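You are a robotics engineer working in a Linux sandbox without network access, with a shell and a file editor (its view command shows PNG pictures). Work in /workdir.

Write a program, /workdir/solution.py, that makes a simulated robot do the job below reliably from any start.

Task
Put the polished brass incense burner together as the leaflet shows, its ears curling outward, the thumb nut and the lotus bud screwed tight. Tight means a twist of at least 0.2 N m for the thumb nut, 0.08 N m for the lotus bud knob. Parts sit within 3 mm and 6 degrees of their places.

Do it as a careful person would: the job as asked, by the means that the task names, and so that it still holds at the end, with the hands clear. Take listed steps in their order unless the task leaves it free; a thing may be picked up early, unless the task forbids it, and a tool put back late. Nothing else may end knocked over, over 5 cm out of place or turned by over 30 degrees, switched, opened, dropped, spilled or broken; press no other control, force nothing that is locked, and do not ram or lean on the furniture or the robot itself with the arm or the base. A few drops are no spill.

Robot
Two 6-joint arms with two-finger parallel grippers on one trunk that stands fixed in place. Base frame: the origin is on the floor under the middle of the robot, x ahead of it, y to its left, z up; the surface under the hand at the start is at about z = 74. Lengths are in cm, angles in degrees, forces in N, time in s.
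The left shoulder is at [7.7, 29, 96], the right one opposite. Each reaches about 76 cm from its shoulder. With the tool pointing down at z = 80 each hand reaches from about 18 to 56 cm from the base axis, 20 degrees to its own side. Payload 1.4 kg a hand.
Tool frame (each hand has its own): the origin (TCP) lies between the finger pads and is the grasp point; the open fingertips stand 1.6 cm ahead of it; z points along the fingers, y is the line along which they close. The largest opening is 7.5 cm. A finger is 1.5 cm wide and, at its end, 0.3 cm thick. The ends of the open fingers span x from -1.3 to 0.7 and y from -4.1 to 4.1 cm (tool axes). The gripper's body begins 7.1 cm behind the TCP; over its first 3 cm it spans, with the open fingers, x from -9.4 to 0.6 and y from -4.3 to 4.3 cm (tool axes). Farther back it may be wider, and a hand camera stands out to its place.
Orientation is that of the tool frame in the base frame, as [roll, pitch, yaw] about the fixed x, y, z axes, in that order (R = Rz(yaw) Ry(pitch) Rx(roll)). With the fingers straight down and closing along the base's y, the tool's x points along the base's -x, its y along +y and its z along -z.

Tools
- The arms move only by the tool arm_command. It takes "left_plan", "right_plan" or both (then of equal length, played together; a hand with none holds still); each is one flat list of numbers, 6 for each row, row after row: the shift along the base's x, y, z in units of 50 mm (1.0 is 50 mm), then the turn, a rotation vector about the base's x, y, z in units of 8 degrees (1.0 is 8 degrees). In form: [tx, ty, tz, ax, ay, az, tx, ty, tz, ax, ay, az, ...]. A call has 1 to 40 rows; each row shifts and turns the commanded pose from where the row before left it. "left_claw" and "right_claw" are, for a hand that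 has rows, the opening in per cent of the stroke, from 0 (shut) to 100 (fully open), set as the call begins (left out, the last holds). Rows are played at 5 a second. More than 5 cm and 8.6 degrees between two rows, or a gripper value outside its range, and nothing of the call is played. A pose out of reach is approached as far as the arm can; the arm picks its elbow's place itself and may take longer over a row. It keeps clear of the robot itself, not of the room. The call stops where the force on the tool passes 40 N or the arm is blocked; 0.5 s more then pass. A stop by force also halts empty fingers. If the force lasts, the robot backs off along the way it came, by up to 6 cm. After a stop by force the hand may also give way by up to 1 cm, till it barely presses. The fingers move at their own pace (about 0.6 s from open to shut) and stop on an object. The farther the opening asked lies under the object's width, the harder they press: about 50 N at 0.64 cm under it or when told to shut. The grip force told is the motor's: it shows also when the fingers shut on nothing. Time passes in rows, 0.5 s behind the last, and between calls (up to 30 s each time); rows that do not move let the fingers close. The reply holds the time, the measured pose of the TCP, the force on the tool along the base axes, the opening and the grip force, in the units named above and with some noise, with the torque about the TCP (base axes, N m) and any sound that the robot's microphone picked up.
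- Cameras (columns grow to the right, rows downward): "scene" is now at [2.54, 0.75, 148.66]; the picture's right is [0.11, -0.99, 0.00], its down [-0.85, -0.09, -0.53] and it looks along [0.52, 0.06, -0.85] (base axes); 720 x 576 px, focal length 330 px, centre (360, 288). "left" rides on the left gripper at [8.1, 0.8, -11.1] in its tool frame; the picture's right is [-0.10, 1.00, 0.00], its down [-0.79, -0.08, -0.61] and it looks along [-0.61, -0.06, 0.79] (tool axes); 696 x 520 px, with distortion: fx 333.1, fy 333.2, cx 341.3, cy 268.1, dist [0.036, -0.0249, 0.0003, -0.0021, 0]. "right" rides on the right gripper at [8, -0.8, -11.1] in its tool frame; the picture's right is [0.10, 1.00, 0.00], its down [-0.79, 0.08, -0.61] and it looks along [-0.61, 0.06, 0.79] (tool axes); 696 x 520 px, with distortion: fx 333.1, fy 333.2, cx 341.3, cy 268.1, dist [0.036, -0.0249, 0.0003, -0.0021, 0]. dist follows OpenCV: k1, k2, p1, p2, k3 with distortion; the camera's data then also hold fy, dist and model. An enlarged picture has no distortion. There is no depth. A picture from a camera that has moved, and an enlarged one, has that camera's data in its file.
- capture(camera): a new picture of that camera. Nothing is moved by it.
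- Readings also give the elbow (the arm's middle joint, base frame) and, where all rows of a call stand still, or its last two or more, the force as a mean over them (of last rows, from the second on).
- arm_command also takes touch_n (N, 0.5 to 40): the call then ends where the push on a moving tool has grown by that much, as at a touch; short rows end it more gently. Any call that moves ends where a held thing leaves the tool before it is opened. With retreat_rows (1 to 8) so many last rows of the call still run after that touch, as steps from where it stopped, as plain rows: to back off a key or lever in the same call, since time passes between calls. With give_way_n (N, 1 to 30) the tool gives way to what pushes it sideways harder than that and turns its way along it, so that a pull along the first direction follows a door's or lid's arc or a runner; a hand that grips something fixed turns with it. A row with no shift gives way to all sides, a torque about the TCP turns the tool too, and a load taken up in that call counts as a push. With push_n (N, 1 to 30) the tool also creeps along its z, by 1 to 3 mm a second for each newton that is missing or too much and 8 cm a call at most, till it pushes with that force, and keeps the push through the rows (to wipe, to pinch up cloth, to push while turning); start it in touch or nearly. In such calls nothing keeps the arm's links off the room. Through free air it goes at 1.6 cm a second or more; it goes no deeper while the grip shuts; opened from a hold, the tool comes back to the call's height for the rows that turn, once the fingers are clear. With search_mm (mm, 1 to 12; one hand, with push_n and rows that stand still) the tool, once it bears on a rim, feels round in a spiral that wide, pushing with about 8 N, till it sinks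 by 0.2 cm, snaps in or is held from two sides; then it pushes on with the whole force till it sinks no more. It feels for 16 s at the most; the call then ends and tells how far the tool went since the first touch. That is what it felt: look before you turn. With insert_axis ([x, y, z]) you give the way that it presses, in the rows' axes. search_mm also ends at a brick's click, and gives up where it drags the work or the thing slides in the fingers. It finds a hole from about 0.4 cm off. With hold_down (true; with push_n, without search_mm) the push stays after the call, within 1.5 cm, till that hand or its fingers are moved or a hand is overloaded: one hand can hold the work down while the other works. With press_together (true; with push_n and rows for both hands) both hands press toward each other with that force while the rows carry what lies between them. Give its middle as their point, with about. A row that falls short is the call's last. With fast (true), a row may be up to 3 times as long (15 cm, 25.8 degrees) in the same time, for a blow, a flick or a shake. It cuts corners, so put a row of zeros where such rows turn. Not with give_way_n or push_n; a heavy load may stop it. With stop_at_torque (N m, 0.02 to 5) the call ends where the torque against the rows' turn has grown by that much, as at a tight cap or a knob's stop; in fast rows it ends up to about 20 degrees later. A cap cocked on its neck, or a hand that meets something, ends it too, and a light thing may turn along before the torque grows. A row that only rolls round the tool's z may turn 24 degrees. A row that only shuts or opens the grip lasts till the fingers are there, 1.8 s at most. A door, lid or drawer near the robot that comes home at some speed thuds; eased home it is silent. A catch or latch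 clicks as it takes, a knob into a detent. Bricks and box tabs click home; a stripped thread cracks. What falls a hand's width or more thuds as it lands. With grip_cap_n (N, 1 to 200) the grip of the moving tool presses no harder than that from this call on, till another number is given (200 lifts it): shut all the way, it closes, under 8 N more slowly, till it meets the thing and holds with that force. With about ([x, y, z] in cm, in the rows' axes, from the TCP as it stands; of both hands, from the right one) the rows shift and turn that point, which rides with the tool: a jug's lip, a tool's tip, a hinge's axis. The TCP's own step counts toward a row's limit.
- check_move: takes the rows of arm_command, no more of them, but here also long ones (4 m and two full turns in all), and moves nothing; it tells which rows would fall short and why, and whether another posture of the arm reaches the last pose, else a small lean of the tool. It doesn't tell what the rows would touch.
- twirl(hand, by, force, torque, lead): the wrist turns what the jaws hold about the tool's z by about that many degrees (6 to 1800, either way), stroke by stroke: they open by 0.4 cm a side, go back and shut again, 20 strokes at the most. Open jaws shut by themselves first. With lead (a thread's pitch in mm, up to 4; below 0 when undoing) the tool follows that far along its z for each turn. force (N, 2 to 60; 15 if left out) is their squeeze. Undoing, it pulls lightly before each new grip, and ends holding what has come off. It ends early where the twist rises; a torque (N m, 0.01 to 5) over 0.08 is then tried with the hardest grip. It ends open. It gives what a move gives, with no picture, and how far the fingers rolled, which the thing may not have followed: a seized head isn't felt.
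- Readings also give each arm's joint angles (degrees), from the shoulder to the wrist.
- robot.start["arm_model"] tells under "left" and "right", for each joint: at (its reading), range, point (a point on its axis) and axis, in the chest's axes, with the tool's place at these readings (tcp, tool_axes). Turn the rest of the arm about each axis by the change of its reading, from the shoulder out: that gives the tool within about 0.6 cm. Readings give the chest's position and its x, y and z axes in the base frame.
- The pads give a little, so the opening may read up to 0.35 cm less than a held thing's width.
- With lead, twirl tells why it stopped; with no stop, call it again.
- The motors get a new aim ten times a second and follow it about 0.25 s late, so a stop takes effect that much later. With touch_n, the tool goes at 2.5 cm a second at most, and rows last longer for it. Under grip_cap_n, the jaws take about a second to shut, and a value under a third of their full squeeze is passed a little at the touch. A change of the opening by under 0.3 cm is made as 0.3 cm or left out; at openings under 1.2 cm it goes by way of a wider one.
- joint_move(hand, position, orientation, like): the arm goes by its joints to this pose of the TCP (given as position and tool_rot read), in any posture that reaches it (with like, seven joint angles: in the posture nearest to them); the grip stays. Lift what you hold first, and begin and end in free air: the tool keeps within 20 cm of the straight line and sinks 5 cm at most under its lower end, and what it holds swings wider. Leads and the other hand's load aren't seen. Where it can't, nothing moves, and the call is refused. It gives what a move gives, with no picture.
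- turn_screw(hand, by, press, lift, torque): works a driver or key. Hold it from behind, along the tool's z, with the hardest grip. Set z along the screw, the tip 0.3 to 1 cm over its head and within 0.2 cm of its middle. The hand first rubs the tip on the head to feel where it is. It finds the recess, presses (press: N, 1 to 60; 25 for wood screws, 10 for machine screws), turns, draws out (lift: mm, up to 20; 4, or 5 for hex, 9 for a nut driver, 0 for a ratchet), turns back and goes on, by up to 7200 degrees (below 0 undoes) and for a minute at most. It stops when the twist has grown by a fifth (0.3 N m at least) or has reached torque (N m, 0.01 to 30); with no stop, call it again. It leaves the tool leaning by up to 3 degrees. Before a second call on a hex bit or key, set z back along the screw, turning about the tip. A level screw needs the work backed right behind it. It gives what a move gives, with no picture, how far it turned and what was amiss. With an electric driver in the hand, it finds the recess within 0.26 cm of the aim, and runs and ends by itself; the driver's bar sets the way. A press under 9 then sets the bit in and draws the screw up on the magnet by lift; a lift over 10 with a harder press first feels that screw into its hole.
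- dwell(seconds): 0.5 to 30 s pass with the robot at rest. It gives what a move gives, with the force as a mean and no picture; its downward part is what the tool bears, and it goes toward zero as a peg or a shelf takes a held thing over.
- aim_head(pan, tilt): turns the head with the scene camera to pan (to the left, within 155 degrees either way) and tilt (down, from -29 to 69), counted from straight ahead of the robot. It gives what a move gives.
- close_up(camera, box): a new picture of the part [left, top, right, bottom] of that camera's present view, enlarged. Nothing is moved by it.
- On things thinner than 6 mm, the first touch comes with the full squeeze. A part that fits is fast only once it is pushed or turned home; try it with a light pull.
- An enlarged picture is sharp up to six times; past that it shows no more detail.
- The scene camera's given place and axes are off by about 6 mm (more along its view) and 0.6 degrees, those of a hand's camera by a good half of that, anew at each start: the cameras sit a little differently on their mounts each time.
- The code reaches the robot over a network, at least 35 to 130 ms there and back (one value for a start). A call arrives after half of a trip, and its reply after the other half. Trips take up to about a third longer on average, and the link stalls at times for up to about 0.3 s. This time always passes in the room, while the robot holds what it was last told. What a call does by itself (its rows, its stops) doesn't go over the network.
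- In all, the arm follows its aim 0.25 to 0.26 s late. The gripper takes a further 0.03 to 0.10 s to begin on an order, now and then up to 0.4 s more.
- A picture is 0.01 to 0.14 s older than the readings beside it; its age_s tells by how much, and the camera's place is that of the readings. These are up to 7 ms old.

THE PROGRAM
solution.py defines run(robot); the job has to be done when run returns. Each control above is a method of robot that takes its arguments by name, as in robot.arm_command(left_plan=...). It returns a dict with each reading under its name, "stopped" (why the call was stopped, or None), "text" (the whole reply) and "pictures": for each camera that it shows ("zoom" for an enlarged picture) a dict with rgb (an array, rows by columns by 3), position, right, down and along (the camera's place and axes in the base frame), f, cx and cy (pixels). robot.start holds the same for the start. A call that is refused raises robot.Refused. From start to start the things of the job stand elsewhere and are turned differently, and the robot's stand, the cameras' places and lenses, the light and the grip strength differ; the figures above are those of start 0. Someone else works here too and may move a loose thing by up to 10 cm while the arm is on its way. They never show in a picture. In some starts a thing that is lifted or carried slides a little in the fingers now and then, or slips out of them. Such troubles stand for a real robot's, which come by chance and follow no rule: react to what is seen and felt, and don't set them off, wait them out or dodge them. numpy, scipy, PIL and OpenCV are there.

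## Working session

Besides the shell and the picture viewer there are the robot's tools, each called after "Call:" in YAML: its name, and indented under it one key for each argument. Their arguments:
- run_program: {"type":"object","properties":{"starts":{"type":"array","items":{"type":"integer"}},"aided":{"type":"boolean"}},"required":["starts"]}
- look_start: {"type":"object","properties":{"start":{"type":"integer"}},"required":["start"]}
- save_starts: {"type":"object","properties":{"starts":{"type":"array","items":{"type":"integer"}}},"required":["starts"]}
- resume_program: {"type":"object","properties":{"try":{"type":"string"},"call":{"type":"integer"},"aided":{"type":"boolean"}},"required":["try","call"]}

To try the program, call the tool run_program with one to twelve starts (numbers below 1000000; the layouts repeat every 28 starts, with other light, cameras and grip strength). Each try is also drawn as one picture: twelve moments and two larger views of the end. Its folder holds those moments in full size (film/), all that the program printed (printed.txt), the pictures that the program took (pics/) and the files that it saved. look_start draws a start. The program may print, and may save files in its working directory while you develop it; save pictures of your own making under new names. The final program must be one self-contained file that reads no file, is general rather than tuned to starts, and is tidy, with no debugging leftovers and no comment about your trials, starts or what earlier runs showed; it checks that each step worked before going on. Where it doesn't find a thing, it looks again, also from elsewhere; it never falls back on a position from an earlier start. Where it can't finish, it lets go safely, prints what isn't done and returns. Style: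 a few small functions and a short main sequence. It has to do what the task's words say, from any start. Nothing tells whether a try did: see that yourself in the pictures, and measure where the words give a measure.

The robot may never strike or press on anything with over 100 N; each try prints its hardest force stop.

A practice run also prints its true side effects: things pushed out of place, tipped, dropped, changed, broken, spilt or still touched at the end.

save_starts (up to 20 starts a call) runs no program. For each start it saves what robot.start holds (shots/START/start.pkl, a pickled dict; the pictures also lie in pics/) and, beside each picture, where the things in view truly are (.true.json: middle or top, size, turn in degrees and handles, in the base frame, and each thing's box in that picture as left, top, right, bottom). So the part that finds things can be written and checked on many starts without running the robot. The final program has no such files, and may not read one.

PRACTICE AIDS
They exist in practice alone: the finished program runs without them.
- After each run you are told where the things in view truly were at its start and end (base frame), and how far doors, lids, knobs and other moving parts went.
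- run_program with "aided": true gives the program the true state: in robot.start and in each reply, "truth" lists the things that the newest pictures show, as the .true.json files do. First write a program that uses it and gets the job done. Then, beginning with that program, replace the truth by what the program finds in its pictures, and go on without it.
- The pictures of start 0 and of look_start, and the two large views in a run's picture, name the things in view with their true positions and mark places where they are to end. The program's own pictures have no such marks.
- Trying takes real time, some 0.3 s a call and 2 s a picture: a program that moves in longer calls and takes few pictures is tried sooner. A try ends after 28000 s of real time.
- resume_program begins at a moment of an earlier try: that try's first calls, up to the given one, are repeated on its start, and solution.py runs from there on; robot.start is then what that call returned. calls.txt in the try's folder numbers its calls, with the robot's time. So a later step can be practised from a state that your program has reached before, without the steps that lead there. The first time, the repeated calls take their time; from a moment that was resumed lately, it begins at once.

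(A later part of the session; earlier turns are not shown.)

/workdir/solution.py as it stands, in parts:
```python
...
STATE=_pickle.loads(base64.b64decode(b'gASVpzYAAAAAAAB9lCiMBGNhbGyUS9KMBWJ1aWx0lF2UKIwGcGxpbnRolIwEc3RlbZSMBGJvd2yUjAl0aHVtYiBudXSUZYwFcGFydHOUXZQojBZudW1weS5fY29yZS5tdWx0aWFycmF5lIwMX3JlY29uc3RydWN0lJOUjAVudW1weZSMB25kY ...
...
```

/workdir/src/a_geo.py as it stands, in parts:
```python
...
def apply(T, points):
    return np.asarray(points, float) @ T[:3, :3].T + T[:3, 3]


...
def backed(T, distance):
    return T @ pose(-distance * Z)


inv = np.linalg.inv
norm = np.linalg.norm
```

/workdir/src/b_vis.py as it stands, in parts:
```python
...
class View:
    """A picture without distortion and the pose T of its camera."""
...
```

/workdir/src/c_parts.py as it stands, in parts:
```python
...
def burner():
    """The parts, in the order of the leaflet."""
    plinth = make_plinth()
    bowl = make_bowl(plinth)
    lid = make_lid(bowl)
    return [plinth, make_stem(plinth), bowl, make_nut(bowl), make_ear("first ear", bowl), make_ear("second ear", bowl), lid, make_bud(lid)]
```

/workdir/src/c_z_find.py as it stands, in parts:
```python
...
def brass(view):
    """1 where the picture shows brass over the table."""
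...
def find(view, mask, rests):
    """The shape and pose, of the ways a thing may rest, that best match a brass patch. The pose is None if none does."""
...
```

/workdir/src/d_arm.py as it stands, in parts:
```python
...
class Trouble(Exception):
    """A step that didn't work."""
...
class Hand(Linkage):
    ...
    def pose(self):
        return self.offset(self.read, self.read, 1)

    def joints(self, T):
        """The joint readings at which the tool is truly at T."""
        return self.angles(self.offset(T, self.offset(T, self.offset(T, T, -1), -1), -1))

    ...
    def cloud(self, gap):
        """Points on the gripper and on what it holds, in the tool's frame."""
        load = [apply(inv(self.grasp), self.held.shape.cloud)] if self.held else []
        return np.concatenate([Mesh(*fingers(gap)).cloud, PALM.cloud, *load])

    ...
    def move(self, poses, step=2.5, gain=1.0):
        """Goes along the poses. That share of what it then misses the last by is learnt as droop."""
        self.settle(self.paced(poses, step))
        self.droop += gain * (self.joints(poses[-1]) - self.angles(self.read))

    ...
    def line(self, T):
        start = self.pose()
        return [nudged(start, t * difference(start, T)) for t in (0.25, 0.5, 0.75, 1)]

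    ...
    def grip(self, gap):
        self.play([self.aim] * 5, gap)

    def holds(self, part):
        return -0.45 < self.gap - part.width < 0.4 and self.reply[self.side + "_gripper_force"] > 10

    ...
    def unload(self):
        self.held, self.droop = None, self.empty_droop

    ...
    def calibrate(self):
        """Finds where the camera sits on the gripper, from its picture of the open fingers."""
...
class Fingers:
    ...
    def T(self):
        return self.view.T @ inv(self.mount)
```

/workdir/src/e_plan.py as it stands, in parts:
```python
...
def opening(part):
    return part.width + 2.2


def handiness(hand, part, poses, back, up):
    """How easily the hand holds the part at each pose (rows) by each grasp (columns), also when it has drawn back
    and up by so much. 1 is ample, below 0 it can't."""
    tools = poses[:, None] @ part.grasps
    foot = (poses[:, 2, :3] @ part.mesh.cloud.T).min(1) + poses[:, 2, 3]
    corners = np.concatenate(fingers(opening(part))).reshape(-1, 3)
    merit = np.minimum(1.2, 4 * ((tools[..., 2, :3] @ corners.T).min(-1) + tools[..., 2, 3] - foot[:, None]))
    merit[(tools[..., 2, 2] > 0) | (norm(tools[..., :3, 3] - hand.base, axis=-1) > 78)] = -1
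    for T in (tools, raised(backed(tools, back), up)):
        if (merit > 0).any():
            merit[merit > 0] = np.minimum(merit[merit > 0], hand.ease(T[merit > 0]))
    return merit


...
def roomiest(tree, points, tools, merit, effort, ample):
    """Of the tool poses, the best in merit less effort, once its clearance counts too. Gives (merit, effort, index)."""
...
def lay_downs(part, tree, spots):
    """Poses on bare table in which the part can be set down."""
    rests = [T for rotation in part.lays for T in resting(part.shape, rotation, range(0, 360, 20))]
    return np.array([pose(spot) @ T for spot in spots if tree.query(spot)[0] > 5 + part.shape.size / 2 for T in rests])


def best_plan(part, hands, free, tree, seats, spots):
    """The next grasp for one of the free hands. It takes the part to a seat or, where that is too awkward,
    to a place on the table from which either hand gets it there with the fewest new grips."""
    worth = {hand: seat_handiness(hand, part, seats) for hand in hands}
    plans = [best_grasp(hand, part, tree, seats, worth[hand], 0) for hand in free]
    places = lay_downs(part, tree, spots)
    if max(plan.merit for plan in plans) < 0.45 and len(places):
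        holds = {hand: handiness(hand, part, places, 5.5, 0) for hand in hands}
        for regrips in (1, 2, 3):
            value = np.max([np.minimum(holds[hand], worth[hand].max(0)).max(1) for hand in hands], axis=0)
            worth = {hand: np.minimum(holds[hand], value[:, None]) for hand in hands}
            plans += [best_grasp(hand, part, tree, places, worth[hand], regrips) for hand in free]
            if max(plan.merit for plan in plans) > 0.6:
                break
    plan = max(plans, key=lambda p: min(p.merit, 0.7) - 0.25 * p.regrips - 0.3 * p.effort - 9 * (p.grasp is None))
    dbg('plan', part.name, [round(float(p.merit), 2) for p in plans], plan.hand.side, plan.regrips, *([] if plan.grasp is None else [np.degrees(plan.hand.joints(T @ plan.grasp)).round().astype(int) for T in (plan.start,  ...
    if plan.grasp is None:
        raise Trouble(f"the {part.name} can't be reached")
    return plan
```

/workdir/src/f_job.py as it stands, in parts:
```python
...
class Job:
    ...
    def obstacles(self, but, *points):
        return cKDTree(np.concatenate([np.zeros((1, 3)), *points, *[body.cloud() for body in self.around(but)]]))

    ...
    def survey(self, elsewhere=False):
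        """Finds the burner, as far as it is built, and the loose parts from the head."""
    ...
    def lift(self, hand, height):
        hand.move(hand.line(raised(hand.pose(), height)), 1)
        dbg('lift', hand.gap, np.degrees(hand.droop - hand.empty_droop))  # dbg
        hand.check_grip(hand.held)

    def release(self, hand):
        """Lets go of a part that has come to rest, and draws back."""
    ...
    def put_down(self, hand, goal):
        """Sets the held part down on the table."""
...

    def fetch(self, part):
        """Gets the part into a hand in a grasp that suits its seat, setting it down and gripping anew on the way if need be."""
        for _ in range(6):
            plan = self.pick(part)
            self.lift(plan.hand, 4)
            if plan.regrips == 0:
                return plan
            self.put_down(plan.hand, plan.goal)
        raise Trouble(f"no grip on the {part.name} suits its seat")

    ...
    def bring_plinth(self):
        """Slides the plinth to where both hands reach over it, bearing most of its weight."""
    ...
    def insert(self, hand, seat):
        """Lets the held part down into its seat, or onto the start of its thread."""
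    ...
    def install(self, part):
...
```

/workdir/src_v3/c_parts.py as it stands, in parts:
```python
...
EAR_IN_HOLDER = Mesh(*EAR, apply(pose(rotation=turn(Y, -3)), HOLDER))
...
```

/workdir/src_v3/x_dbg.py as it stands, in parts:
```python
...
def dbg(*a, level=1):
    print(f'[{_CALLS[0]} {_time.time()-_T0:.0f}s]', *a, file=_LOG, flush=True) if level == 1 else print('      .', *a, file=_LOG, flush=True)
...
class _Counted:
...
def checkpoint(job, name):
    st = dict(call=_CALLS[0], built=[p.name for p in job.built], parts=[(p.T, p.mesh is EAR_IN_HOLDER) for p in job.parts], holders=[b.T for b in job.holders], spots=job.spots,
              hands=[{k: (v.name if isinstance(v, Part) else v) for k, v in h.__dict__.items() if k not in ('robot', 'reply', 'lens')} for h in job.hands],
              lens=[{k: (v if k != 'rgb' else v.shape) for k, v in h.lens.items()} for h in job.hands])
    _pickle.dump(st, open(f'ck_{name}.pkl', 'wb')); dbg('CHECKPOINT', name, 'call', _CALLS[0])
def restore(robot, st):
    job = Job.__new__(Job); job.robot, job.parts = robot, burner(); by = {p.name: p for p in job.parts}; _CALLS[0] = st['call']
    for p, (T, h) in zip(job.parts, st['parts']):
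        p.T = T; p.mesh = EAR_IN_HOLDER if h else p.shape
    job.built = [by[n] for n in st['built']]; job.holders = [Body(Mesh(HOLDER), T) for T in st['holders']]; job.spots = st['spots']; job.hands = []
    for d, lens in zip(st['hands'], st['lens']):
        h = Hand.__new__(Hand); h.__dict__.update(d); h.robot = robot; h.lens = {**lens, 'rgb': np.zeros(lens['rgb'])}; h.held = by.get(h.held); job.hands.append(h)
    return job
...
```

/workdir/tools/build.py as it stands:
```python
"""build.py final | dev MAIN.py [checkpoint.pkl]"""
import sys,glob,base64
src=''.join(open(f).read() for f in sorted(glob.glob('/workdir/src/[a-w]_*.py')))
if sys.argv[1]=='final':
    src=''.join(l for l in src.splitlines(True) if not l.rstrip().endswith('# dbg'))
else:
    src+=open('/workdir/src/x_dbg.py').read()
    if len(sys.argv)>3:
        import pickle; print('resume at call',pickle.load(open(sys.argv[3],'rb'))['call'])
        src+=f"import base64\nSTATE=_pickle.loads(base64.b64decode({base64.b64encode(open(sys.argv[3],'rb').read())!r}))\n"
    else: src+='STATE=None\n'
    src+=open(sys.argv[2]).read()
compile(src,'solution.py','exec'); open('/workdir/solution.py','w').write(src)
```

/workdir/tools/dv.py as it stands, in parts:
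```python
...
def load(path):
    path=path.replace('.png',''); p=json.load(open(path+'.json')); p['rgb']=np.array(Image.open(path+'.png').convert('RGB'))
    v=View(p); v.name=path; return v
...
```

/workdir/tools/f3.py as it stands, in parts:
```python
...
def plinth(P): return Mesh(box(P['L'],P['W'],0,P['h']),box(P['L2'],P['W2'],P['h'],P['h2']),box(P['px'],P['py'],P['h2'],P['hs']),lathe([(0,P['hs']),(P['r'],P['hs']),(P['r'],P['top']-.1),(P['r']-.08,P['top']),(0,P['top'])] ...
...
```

```bash
cd /workdir; cat tools/tplan.py tools/tfind.py; ls cache runs; cat runs/021_start13/log.txt | cut -c1-200 | head -60
```

```text
import sys; sys.path.insert(0,'/workdir/tools')
from dv import *
class R: pass
def mkjob(n,upto):
    r=R(); r.start=pickle.load(open(f'/workdir/shots/{n}/start.pkl','rb')); job=Job(r)
    for p,T in zip(job.parts,pickle.load(open(f'/workdir/cache/parts{n}.pkl','rb'))):
        p.T=T; p.mesh=p.rests[0][0]
    job.spots=[p for p in np.mgrid[26:48:5,-50:51:5,TABLE:TABLE+1].reshape(3,-1).T if (p[0]<37 or p[1]<-38) and -46<p[1]<46]
    if upto: job.parts[0].T=WORK; job.built=[job.parts[0]]
    for p in job.parts[1:upto]:
        if p.mesh is not p.shape: job.holders.append(Body(Mesh(HOLDER),p.T))
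        p.T=min(job.seats(p),key=lambda T:norm(difference(T,p.T)[3:])); p.mesh=p.shape; job.built.append(p)
    for h in job.hands:
        h.read=job.lookout(h) if upto else aimed([26,44*np.sign(h.base[1]),98],30*np.sign(h.base[1])); h.aim=h.angles(h.read)
    return job
def chain(job,p):
    for _ in range(5):
        t=time.time()
        try: plan=job.plan(p,job.hands)
        except Trouble as e: print('   ',e); return
        if time.time()-t>3: print(f'    {time.time()-t:.1f}s')
        if plan.regrips==0: return
        p.T=levelled(plan.goal,TABLE) if plan.goal[2,2]>.9 else plan.goal
if __name__=='__main__':
  for k in map(int,sys.argv[1].split(',')):
    for n in (map(int,sys.argv[2].split(',')) if len(sys.argv)>2 else range(12)):
        job=mkjob(n,k); p=job.parts[k]; print(n,p.middle().round(),p.T[:3,2].round(1),end=' '); chain(job,p)
import sys; sys.path.insert(0,'/workdir/tools')
from dv import *
def mosaic(log):
    ps=[r['pictures']['zoom'] for r in log[1:4]]; f=ps[1]['f']
    c=np.array([min(-p['cx']*f/p['f'] for p in ps),min(-p['cy']*f/p['f'] for p in ps)]); M=np.zeros((600,1500,3),np.uint8)
    for p in ps:
        k=f/p['f']; A=np.array([[k,0,-(p['cx']-.5)*k-c[0]-.5],[0,k,-(p['cy']-.5)*k-c[1]-.5]])
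        cv2.warpAffine(p['rgb'],A,(1500,600),M,cv2.INTER_CUBIC,cv2.BORDER_TRANSPARENT)
    return {**ps[1],'rgb':M,'cx':-c[0],'cy':-c[1]}
ims=[]
for n in map(int,sys.argv[1:]):
    log=pickle.load(open(f'/workdir/runs/009_start{n}/log.pkl','rb')); v=View(mosaic(log)); parts=burner(); t=time.time()
    find_all(v,parts,[]); s=f'{n} {time.time()-t:.0f}s '
    for p in parts:
        if p.T is None: s+=f'| {p.name} NONE {np.round(p.dbg[:2],2)} '; continue
        m=apply(p.T,p.shape.middle); tr=min([t for t in log[0]['truth'] if p.name.split()[-1] in t['name']],key=lambda t:norm(m-t['centre']))
        yaw=np.degrees(np.arctan2(p.T[1,0],p.T[0,0])); tilt=np.degrees(np.arccos(p.T[2,2]))
        s+=f"| {p.name.split()[-1][:3]} {p.dbg[0]:.2f} d{norm(m-tr['centre']):.1f} t{tilt:.0f}/{tr['tilt']:.0f}"+(f" y{(yaw-tr['yaw']+90)%180-90:.0f} " if p.name in('plinth','stem','bowl') or 'ear' in p.name else ' ')
    print(s,flush=True); ims.append(draw(v,[p for p in parts if p.T is not None])[:420,100:1400])
mont(ims[:4],1,f'/workdir/v/find{sys.argv[1]}.png')
cache:
parts0.pkl
parts1.pkl
parts10.pkl
parts11.pkl
parts2.pkl
parts3.pkl
parts4.pkl
parts5.pkl
parts6.pkl
parts7.pkl
parts8.pkl
parts9.pkl

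runs:
002_start0
003_start0
004_start13
005_start13
006_start13
007_start13
008_start13
009_start0
009_start1
009_start10
009_start11
009_start2
009_start3
009_start4
009_start5
009_start6
009_start7
009_start8
009_start9
010_start13
011_start13
012_start13
013_start13
014_start13
015_start13
016_start13
017_start13
018_start13
019_start13
020_start13
021_start13
[210 420s] plan first ear [1.2] (array([-22.,  68.,  42.,  34.,  37., -43.]), array([-30.,  -6., 134.,  12.,  28., -50.]), array([27.72,  2.83, 82.8 ]))
[210 420s] plan first ear [np.float64(0.26)] (array([ 46.,  62.,  75., -30.,  57., -32.]), array([85., 46., 66., 85., 75., 64.]), array([27.72,  2.83, 82.8 ]))
      . travel right [ 31.82 -25.87  95.  ] [  -4.   -0.   99.   85.  -45. -105.] [2.5, 2.5, 2.5, 2.5, 2.5, 2.5]
[213 427s] plan first ear [1.2] (array([-22.,  68.,  42.,  34.,  37., -43.]), array([-30.,  -6., 134.,  12.,  28., -50.]), array([27.72,  2.83, 82.8 ]))
      . travel left [55.94  0.82 84.2 ] [-18.  57.  54.  34.  39. -39.] [2.5, 2.5, 2.5, 2.5, 2.5, 2.5]
[215 433s] look first ear 0.69 jump [-1.33 -0.22 -0.07  0.73 -0.43 -0.54] err [-0.19 -0.13  0.11] [ 0.2 -3.9 -1.5]
[215 433s] plan first ear [1.2] (array([-22.,  65.,  47.,  25.,  33., -47.]), array([-31.,  -7., 136.,   7.,  24., -53.]), array([27.72,  2.83, 82.8 ]))
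[217 437s] look first ear 0.71 jump [-0.14 -0.04  0.16  0.14  0.12  0.28] err [-0.31 -0.21  0.27] [ 0.3 -3.8 -1.2]
[219 441s] grip first ear 2.24 [ 0.02 -0.1   0.04  0.08 -0.26 -0.11]
[220 448s] lift 2.24 [-0.1  -0.28 -0.03  0.08  0.11  0.09]
[220 448s] CHECKPOINT held_first_ear call 220
      . travel left [27.44  5.52 93.88] [-30. -13. 129.  20.  25. -53.] [np.float64(1.3), np.float64(1.3), np.float64(1.3), np.float64(1.3), np.float64(1.3), np.float64(1.3)]
[223 463s] observe [0.67 0.82 0.86] [0.71 0.82 0.84 0.72 0.9 ] jump [ 0.42 -0.18  0.62  0.65  0.21  0.52]
[226 474s] observe [0.68 0.86 0.87] [0.72 0.78 0.8  0.74 0.91] jump [ 0.19  0.13 -0.11 -0.37  0.15 -0.16]
[226 474s]    miss [ 0.07 -0.24  0.28] [-0.2   0.49  0.3 ]
[228 486s]    lower 0 [ 0.05 -0.09  1.31 -0.11 -0.2   0.07] 2.24
[229 494s]    lower 0 [ 0.07 -0.08  0.31 -0.44 -0.09  0.2 ] 2.24
[230 500s]    lower 0 [ 0.1  -0.26  0.33 -1.43 -0.06 -0.12] 2.21
[232 516s]    lower 1 [ 0.11 -0.23  0.33 -0.87 -0.31 -0.1 ] 2.21
[234 533s]    lower 2 [ 0.18 -0.28  0.35 -1.02 -0.55 -0.04] 2.21
[236 551s]    lower 3 [ 0.23 -0.4   0.38 -1.23 -0.51 -0.09] 2.21
[238 568s]    lower 4 [ 0.24 -0.46  0.39 -1.45 -0.46 -0.03] 2.21
[240 572s] observe [0.58 0.69 0.8 ] [0.65 0.75 0.79 0.77 0.92] jump [ 0.02  0.04  0.04 -0.11  0.1  -0.34]
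[241 577s]    seated [-0.21  0.21  0.19  3.36  3.18 -2.06] [([26.9, 3.6, 86.7], 3, 89.0), ([27.1, -4.3, 83.5], 0, -88.0)]
[241 577s] CHECKPOINT low_first_ear call 241
[245 587s]    released [([26.8, 3.8, 86.6], 3, 92.0), ([27.1, -4.3, 83.5], 0, -88.0)]
[245 587s] CHECKPOINT first_ear call 245
[245 588s] plan lid [1.2] (array([-35.,  50.,  73.,  19.,  18.,  19.]), array([-57.,   5., 112.,  21.,   1.,   0.]), array([27.82, -3.87, 85.95]))
[245 588s] plan lid [1.2] (array([ 21.,  50.,  65.,  54., -40., -83.]), array([ 50., -14., 128.,  19.,   1.,   1.]), array([27.82, -3.87, 85.95]))
      . travel left [31.82 18.13 95.  ] [ -7.   0. 103.  74.  45.  82.] [2.5, 2.5, 2.5, 2.5, 2.5, 2.5]
[248 597s] plan lid [1.2] (array([ 21.,  50.,  65.,  54., -40., -83.]), array([ 50., -14., 128.,  19.,   1.,   1.]), array([27.82, -3.87, 85.95]))
      . travel right [50.41 -8.66 83.52] [ 16.  46.  61.  65. -41. -88.] [2.5, 2.5, 2.5, 2.5, 2.5, 2.5]
[250 602s] look lid 0.81 jump [-0.26 -1.6  -0.94  0.36  0.79  0.03] err [-0.04 -0.96 -1.36] [ 0.5  6.7 -2.1]
[250 602s] plan lid [1.2] (array([ 24.,  49.,  63.,  55., -34., -79.]), array([ 53., -10., 121.,  28.,   3.,   4.]), array([27.82, -3.87, 85.95]))
[252 607s] look lid 0.85 jump [-0.08 -0.35 -0.2   0.12 -0.09 -0.67] err [-0.25 -1.26 -1.56] [ 0.6  6.6 -2.8]
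[254 611s] grip lid 2.49 [-0.   -0.07  0.03 -0.16  0.06  0.18]
[255 616s] lift 2.49 [-0.   -0.08 -0.4   1.28  0.26 -0.1 ]
[255 616s] CHECKPOINT held_lid call 255
      . travel right [27.54 -4.16 94.17] [ 53. -12. 114.  37.   3.   4.] [np.float64(0.6), np.float64(1.9), np.float64(1.9), np.float64(1.9), np.float64(1.8), np.float64(1.8)]
[258 628s] observe [0.86 0.81 0.79] [0.83 0.73 0.77 0.72 0.83 0.72] jump [ 0.54 -0.36 -0.7   0.44 -0.27  1.24]
[261 639s] observe [0.87 0.91 0.7 ] [0.78 0.75 0.8  0.72 0.72 0.76] jump [ 0.08 -0.12  0.01  0.08  0.21 -0.38]
[261 639s]    miss [-0.07  0.01 -0.06] [-0.03 -0.23  0.78]
[263 650s]    lower 0 [ 0.05  0.15  0.01  0.44 -0.31  0.03] 2.49
[265 655s] observe [0.84 0.91 0.77] [0.78 0.6  0.81 0.7  0.   0.74] jump [ 0.08 -0.1   0.02 -0.11  0.17 -0.67]
[266 660s]    seated [ 0.12  0.09  0.06 -0.04  0.07 -0.53] [([27.1, -4.3, 89.0], 0, 145.0), ([27.1, -4.3, 83.5], 0, -88.0)]
[266 660s] CHECKPOINT low_lid call 266
[270 669s]    released [([27.1, -4.3, 88.9], 0, 145.0), ([27.1, -4.3, 83.5], 0, -88.0)]
[270 669s] CHECKPOINT lid call 270
[270 670s] plan lotus bud [-1, 1.2] (array([-45.,  66.,  45.,  36.,  31.,  39.]), array([ 31.,  20., 139., -21.,   0.,   0.]), array([35., 48., 74.]))
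[270 670s] plan lotus bud [np.float64(1.16)] (array([22., 41., 78., 52.,  3.,  8.]), array([ 62.,   8.,  88.,  77.,   1., -92.]), array([27.82, -3.87, 90.68]))
[271 672s] plan lotus bud [np.float64(1.16)] (array([22., 41., 78., 52.,  3.,  8.]), array([ 62.,   8.,  88.,  77.,   1., -92.]), array([27.82, -3.87, 90.68]))
      . travel right [ 44.07 -17.14  82.53] [22. 35. 74. 62.  3.  9.] [np.float64(1.5), 2.5, 2.5, 2.5, 2.5, 2.5]
[273 676s] look lotus bud 0.95 jump [-0.33  1.49  1.1  -1.83 -0.42  0.37] err [-0.05 -0.65 -1.13] [-0.9  6.6 -2.3]
[273 676s] plan lotus bud [np.float64(1.16)] (array([19., 41., 80., 49.,  1.,  6.]), array([ 58.,   8.,  91.,  75.,  -1., -95.]), array([27.82, -3.87, 90.68]))
[275 680s] look lotus bud 0.82 jump [-0.    0.01  0.09 -0.8   0.51  0.28] err [-0.05 -0.65 -1.04] [-1.6  7.3 -2. ]
[277 684s] grip lotus bud 2.52 [ 0.06  0.05  0.13 -0.07 -0.38  0.08]
[278 688s] lift 2.52 [-0.03 -0.39  0.22  0.29  0.16 -0.13]
[278 688s] CHECKPOINT held_lotus_bud call 278
      . travel right [27.82 -3.87 96.83] [ 58.   7.  84.  82.  -2. -95.] [np.float64(1.9), np.float64(2.1), np.float64(2.1), np.float64(2.1), np.float64(2.1), np.float64(2.1)]
[281 703s] observe [0.84 0.79 0.78] [0.8  0.84 0.84 0.72 0.8  0.   0.78] jump [ 0.99 -1.49 -0.23  1.84 -0.   -0.94]
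```

```bash
cd /workdir; cat > src/g_run.py <<'EOF'


def build(job, part):
    """Puts one part in its place, with a fresh look and a new try after each step that fails. Tells whether it worked."""
    for attempt in range(7):
        try:
            if attempt:
                for hand in job.hands:
                    job.let_go(hand)
                job.survey(elsewhere=attempt % 3 == 2)
            if part.T is None:
                raise Trouble(f"the {part.name} is not in sight")
            job.bring_plinth() if part is job.plinth else job.install(part)
            job.built.append(part)
            checkpoint(job, part.name.replace(' ', '_'))  # dbg
            return True
        except Trouble as trouble:
            print(f"Trying again: {trouble}.")
            dbg('TROUBLE', trouble)  # dbg
    return False


def clear_hands(job):
    for hand in job.hands:
        for step in (job.let_go, job.park):
            try:
                step(hand)
            except Trouble as trouble:
                print(f"While drawing back, {trouble}.")


def run(robot):
    job = Job(robot)
    job.survey()
    for hand in job.hands:
        hand.calibrate()
    checkpoint(job, 'survey')  # dbg
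    for part in job.parts:
        if not build(job, part):
            break
    clear_hands(job)
    undone = [part.name for part in job.parts if part not in job.built]
    print("Not in place: " + ", ".join(undone) + "." if undone else "The incense burner is put together.")
EOF
python3 - <<'EOF'
import re
s=open('/workdir/src/f_job.py').read()
s=s.replace('''    def fetch(self, part):''','''    def let_go(self, hand):
        """Leaves the hand empty and drawn back. What it still holds is set down on the table first."""
        part = hand.held
        if part and hand.holds(part) and part.lays:
            on_burner = norm((hand.pose() @ inv(hand.grasp) - self.plinth.T)[:2, 3]) < 9
            self.lift(hand, 2 + part.entry * on_burner)
            self.put_down(hand, nearest_lay_down(hand, self.obstacles(part), self.spots))
        elif part and hand.holds(part):
            self.release(hand)
        elif part or hand.gap < 7:
            if part:
                hand.unload()
            hand.grip(min(7.5, hand.gap + 1.5))
            hand.move(hand.line(backed(hand.pose(), 3)), 1.5, gain=0)

    def fetch(self, part):''')
open('/workdir/src/f_job.py','w').write(s)
s=open('/workdir/src/e_plan.py').read()
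s=s.replace('''def best_plan(''','''def nearest_lay_down(hand, tree, spots):
    """The nearest pose on bare table in which the hand can set down what it holds."""
    part, places = hand.held, lay_downs(hand.held, tree, spots)
    merit = handiness(hand, part, places, 5.5, 0, hand.grasp[None])[:, 0]
    effort = 0.1 * np.abs(hand.joints(places @ hand.grasp) - hand.aim).sum(1)
    merit, _, best = roomiest(tree, hand.cloud(opening(part)), places @ hand.grasp, merit, effort, 1.2)
    if merit <= 0:
        raise Trouble(f"there is no room to set the {part.name} down")
    return places[best]


def best_plan(''')
s=s.replace('''def handiness(hand, part, poses, back, up):''','''def handiness(hand, part, poses, back, up, grasps=None):''')
s=s.replace('''    tools = poses[:, None] @ part.grasps
''','''    tools = poses[:, None] @ (part.grasps if grasps is None else grasps)
''')
open('/workdir/src/e_plan.py','w').write(s)
s=open('/workdir/src/x_dbg.py').read()
s=s.replace("p.mesh is EAR_IN_HOLDER","[r[0] for r in p.rests].index(p.mesh) if p.mesh is not p.shape else -1").replace("p.mesh = EAR_IN_HOLDER if h else p.shape","p.mesh = p.shape if h < 0 else p.rests[h][0]")
s=s.replace("by = {p.name: p for p in job.parts};","by = {p.name: p for p in job.parts}; job.plinth = job.parts[0];")
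open('/workdir/src/x_dbg.py','w').write(s)
EOF
cat > tools/main_dev.py <<'EOF'
_run = run
def run(robot):
    robot = _Counted(robot)
    if not STATE: return _run(robot)
    job = restore(robot, STATE)
    for part in job.parts:
        if part not in job.built and not build(job, part): break
    clear_hands(job)
EOF
python3 tools/build.py dev tools/main_dev.py; cat tools/dv.py; python3 - <<'EOF'
import sys; sys.path.insert(0,'/workdir/tools')
from dv import *
import time
def mosaic(log):
    ps=[r['pictures']['zoom'] for r in log[1:4]]; f=ps[1]['f']
    c=np.array([min(-p['cx']*f/p['f'] for p in ps),min(-p['cy']*f/p['f'] for p in ps)]); M=np.zeros((600,1500,3),np.uint8)
    for p in ps:
        k=f/p['f']; A=np.array([[k,0,-(p['cx']-.5)*k-c[0]-.5],[0,k,-(p['cy']-.5)*k-c[1]-.5]])
        cv2.warpAffine(p['rgb'],A,(1500,600),M,cv2.INTER_CUBIC,cv2.BORDER_TRANSPARENT)
    return {**ps[1],'rgb':M,'cx':-c[0],'cy':-c[1]}
for n in (0,7):
    log=pickle.load(open(f'/workdir/runs/009_start{n}/log.pkl','rb')); v=View(mosaic(log)); parts=burner(); t=time.time(); mask=brass(v); s=''
    for p in sorted(parts,key=lambda p:(-p.shape.breadth,p.name)):
        p.mesh,p.T=find(v,mask,p.rests)
        if p.T is None: s+=f'| {p.name} NONE'; continue
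        m=apply(p.T,p.shape.middle); tr=min([t for t in log[0]['truth'] if p.name.split()[-1] in t['name']],key=lambda t:norm(m-t['centre']))
        s+=f"| {p.name.split()[-1][:3]} d{norm(m-tr['centre']):.1f} t{np.degrees(np.arccos(p.T[2,2])):.0f}/{tr['tilt']:.0f}"
    print(n,round(time.time()-t),s)
EOF
```

```text
import json,pickle,glob,os,sys,time
from PIL import Image
for _f in sorted(glob.glob('/workdir/src/[a-w]_*.py')):
    exec(compile(open(_f).read(),_f,'exec'))
np.set_printoptions(suppress=True,linewidth=200,precision=2)
def readpose(r,s): return pose(r[s+'_position'],Rot.from_euler('xyz',r[s+'_tool_rot'],degrees=True).as_matrix())
def dd(A,B):
    d=difference(A,B); return np.r_[d[:3],np.degrees(d[3:])]
def load(path):
    path=path.replace('.png',''); p=json.load(open(path+'.json')); p['rgb']=np.array(Image.open(path+'.png').convert('RGB'))
    v=View(p); v.name=path; return v
def draw(view,bodies,blockers=(),sc=1,flip=False):
    im=cv2.resize(view.rgb.astype(np.uint8),None,fx=sc,fy=sc,interpolation=cv2.INTER_CUBIC)
    for b in bodies:
        P,D=visible(view,b,[*bodies,*blockers],500)[:2]
        if len(P)<1: continue
        uv,n,o,s=nearest_edges(view,b,P,D,2.5)
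        for p,oo,ss in zip(uv,o,s):
            cv2.circle(im,tuple(np.round(((p+.5)*sc-.5)*16).astype(int)),14,(0,255,255) if abs(oo)<1.5 and ss>.3 else (255,0,255),-1,cv2.LINE_AA,4)
    return np.ascontiguousarray(im[::-1,::-1]) if flip else im
def mont(ims,cols,out='/workdir/v/a.png',sc=1):
    h=max(i.shape[0] for i in ims);w=max(i.shape[1] for i in ims)
    M=np.zeros((h*((len(ims)+cols-1)//cols),w*cols,3),np.uint8)
    for k,i in enumerate(ims): M[k//cols*h:k//cols*h+i.shape[0],k%cols*w:k%cols*w+i.shape[1]]=i
    if sc!=1: M=cv2.resize(M,None,fx=sc,fy=sc,interpolation=cv2.INTER_AREA)
    Image.fromarray(M).save(out)
def at(x,y,z,yaw=0): return pose([x,y,z],turn(Z,yaw))
import builtins
builtins.dbg=lambda *a,level=1: print(*a)
builtins.dbg_view=lambda *a: None
class _F: pass
def dviews(path):
    """views and body poses of a dNNN pickle"""
    path=glob.glob(path+'*.pkl')[0]; d=pickle.load(open(path,'rb')); run=os.path.dirname(path); out=[]
    js=[(f,json.load(open(f))) for f in sorted(glob.glob(run+'/pics/*zoom.json'))]
    for T,read,f,c,call,fg in d['views']:
        name=min(js,key=lambda j:norm(np.array(j[1]['position'])-read[:3,3])+abs(j[1]['f']-f)+norm(np.array([j[1]['cx'],j[1]['cy']])-.5-c))[0]
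        v=load(name[:-5]); v.T=T; out.append(v)
        if fg: v.fingers=Body(Mesh(*fingers(fg[1])),fg[0]); v.gap=fg[1]
    return out,dict(d['bodies'])
find [0.81 0.79 0.78]
find [0.94 0.94 0.94]
find [0.93 0.5  0.37]
find [0.91 0.9  0.89]
find [0.91 0.65 0.6 ]
find [0.8  0.63 0.57]
find [0.85 0.84 0.84]
find [0.82 0.82 0.81]
0 7 | bow d1.7 t0/0| pli d1.5 t1/0| lid d1.1 t1/0| ste d1.5 t10/10| nut d1.6 t1/0| bud d1.3 t89/90| ear d1.6 t2/3| ear d1.6 t3/3
find [0.86 0.74 0.64]
find [0.89 0.88 0.88]
find [0.96 0.96 0.5 ]
find [0.82 0.82 0.82]
find [0.92 0.64 0.62]
find [0.85 0.82 0.82]
find [0.88 0.85 0.85]
find [0.87 0.87 0.85]
7 7 | bow d2.3 t20/19| pli d1.8 t1/0| lid d1.9 t1/0| ste d1.8 t1/0| nut d1.8 t1/0| bud d1.6 t90/90| ear d1.8 t3/3| ear d1.8 t3/3
```

Call:
run_program:
  starts: [1,3,6,13]

```text
start 1: the program ran to its end; ended at 832 s after 261 calls; force stops 0; side effects: none; picture: runs/022_start1/film.png
truly, at the start (base frame, cm): brass plinth middle [53.5, 15.9, 79.0], turned -62.0 degrees; burner stem middle [37.9, 34.5, 76.8], turned 35.0 degrees; burner bowl middle [53.7, 47.5, 78.1], turned 81.0 degrees; burner ear middle [57.2, -5.1, 78.3], turned 90.0 degrees; burner ear middle [57.2, -14.9, 78.3], turned -90.0 degrees; pierced burner lid middle [45.1, -4.5, 77.6], turned 76.0 degrees; thumb nut middle [50.5, -17.5, 76.3], turned -90.0 degrees; lotus bud knob middle [42.0, -13.9, 76.1], turned -122.0 degrees; long red lacquer board middle [49.2, 38.0, 74.4], turned -93.0 degrees; square red lacquer board middle [51.0, -10.0, 75.3], turned -90.0 degrees; incense burner leaflet middle [76.4, 8.2, 87.3], turned -91.0 degrees
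truly, at the end (base frame, cm): brass plinth middle [29.4, -2.2, 79.0], turned 118.0 degrees; burner stem middle [29.4, -2.2, 78.2], turned 120.0 degrees; burner bowl middle [29.4, -2.2, 83.5], turned -62.0 degrees; burner ear middle [57.2, -5.1, 78.3], turned 90.0 degrees; burner ear middle [57.2, -14.9, 78.3], turned -90.0 degrees; pierced burner lid middle [45.1, -4.5, 77.6], turned 76.0 degrees; thumb nut middle [29.4, -2.2, 84.2], turned 52.0 degrees; lotus bud knob middle [42.0, -13.9, 76.1], turned -146.0 degrees; long red lacquer board middle [49.2, 38.0, 74.4], turned -93.0 degrees
Trying again: the thumb nut is not in the fingers.
Trying again: the thumb nut is not where it was.
Trying again: the thumb nut is not where it was.
Trying again: the thumb nut is not where it was.
Trying again: the thumb nut is not where it was.
Trying again: the thumb nut is not in sight.
Trying again: the thumb nut is not where it was.
Not in place: thumb nut, first ear, second ear, lid, lotus bud.

start 3: the program ran to its end; ended at 2237 s after 601 calls; force stops 0; side effects: none; picture: runs/022_start3/film.png
truly, at the start (base frame, cm): brass plinth middle [50.9, 17.2, 79.0], turned -81.0 degrees; burner stem middle [45.6, 47.6, 76.8], turned 18.0 degrees; burner bowl middle [57.5, 41.8, 78.1], turned -88.0 degrees; burner ear middle [57.2, -0.1, 78.3], turned 90.0 degrees; burner ear middle [57.2, -9.9, 78.3], turned -90.0 degrees; pierced burner lid middle [47.0, -1.0, 77.6], turned -90.0 degrees; thumb nut middle [50.1, -14.4, 76.3], turned 37.0 degrees; lotus bud knob middle [42.4, -10.4, 76.1], turned 44.0 degrees; long red lacquer board middle [53.5, 41.6, 74.4], turned -88.0 degrees; square red lacquer board middle [51.0, -5.0, 75.3],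 turned -90.0 degrees
truly, at the end (base frame, cm): brass plinth middle [27.0, -3.7, 79.0], turned -62.0 degrees; burner stem middle [27.0, -3.7, 78.2], turned -62.0 degrees; burner bowl middle [27.0, -3.7, 83.5], turned 115.0 degrees; burner ear middle [57.2, -0.1, 78.3], turned 90.0 degrees; burner ear middle [57.2, -9.9, 78.3], turned -90.0 degrees; pierced burner lid middle [47.0, -1.0, 77.6], turned -90.0 degrees; thumb nut middle [31.1, 9.2, 75.5], turned -167.0 degrees; lotus bud knob middle [42.1, -10.2, 76.1], turned 135.0 degrees; long red lacquer board middle [53.5, 41.6, 74.4], turned -88.0 degrees
Trying again: the thumb nut doesn't go in.
Trying again: the thumb nut doesn't go in.
Trying again: the right arm was stopped in row 12 (right hand): the held thing left the tool; the commanded pose is now the measured one.
Trying again: the thumb nut doesn't go in.
Trying again: the thumb nut doesn't go in.
Trying again: the thumb nut doesn't go in.
Trying again: the thumb nut doesn't go in.
Not in place: thumb nut, first ear, second ear, lid, lotus bud.

start 6: the program ran to its end; ended at 465 s after 124 calls; force stops 0; side effects: none; picture: runs/022_start6/film.png
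truly, at the start (base frame, cm): brass plinth middle [51.2, 2.9, 79.0], turned -80.0 degrees; burner stem middle [42.1, 22.7, 76.8], turned -162.0 degrees; burner bowl middle [61.4, 28.6, 78.1], turned 1.0 degrees; burner ear middle [57.2, -20.1, 78.3], turned 90.0 degrees; burner ear middle [57.2, -29.9, 78.3], turned -90.0 degrees; pierced burner lid middle [43.0, -22.7, 77.6], turned -87.0 degrees; thumb nut middle [50.5, -32.5, 76.3], turned -90.0 degrees; lotus bud knob middle [46.0, -35.0, 76.1], turned 168.0 degrees; long red lacquer board middle [52.2, 23.7, 74.4], turned -88.0 degrees; square red lacquer board middle [51.0, -25.0, 75.3], turned -90.0 degrees
truly, at the end (base frame, cm): brass plinth middle [28.0, -4.9, 79.0], turned 119.0 degrees; burner stem middle [31.3, 5.7, 76.4], turned -118.0 degrees; burner bowl middle [61.4, 28.6, 78.1], turned 1.0 degrees; burner ear middle [57.2, -20.1, 78.3], turned 90.0 degrees; burner ear middle [57.2, -29.9, 78.3], turned -90.0 degrees; pierced burner lid middle [43.0, -22.7, 77.6], turned -87.0 degrees; thumb nut middle [50.5, -32.5, 76.3], turned -90.0 degrees; lotus bud knob middle [46.0, -35.0, 76.1], turned 168.0 degrees; square red lacquer board middle [51.0, -25.0, 75.3], turned -90.0 degrees; long red lacquer board middle [52.2, 23.7, 74.4], turned -88.0 degrees
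Trying again: the plinth is not where it was.
Trying again: the plinth is not where it was.
Trying again: the left arm was stopped in row 7 (left hand): the held thing left the tool; the commanded pose is now the measured one.
Trying again: the stem is not where it was.
Trying again: the stem is not where it was.
Trying again: the stem can't be reached.
Trying again: the stem can't be reached.
Trying again: the stem is not where it was.
Trying again: the stem can't be reached.
Not in place: stem, bowl, thumb nut, first ear, second ear, lid, lotus bud.

start 13: the program ran to its end; ended at 1063 s after 353 calls; force stops 0; side effects: none; picture: runs/022_start13/film.png
truly, at the start (base frame, cm): brass plinth middle [53.3, 14.8, 79.0], turned -67.0 degrees; burner stem middle [35.0, 37.1, 76.0], turned -56.0 degrees; burner bowl middle [55.0, 44.7, 78.1], turned 29.0 degrees; burner ear middle [57.2, -5.1, 78.3], turned 90.0 degrees; burner ear middle [57.2, -14.9, 78.3], turned -90.0 degrees; pierced burner lid middle [49.2, -4.9, 77.6], turned -157.0 degrees; thumb nut middle [51.6, -16.4, 76.3], turned -138.0 degrees; lotus bud knob middle [44.2, -17.5, 76.8], turned -90.0 degrees; long red lacquer board middle [52.5, 39.0, 74.4], turned -91.0 degrees; square red lacquer board middle [51.0, -10.0, 75.3], turned -90.0 degrees
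truly, at the end (base frame, cm): brass plinth middle [29.4, -4.5, 79.0], turned 121.0 degrees; burner stem middle [29.4, -4.4, 78.2], turned -59.0 degrees; burner bowl middle [29.4, -4.5, 83.5], turned -60.0 degrees; burner ear middle [25.2, 2.5, 86.6], turned 120.0 degrees; burner ear middle [33.5, -11.6, 86.6], turned -59.0 degrees; pierced burner lid middle [49.2, -4.9, 77.6], turned -157.0 degrees; thumb nut middle [29.4, -4.5, 84.1], turned -139.0 degrees; lotus bud knob middle [44.2, -17.5, 76.8], turned -90.0 degrees; long red lacquer board middle [52.5, 39.0, 74.4], turned -91.0 degrees
Trying again: the second ear doesn't sit in its place.
Trying again: the second ear is not where it was.
Trying again: the second ear is not where it was.
Trying again: the second ear is not where it was.
Trying again: the second ear is not where it was.
Trying again: the second ear is not where it was.
Trying again: the second ear is not where it was.
Not in place: second ear, lid, lotus bud.
```

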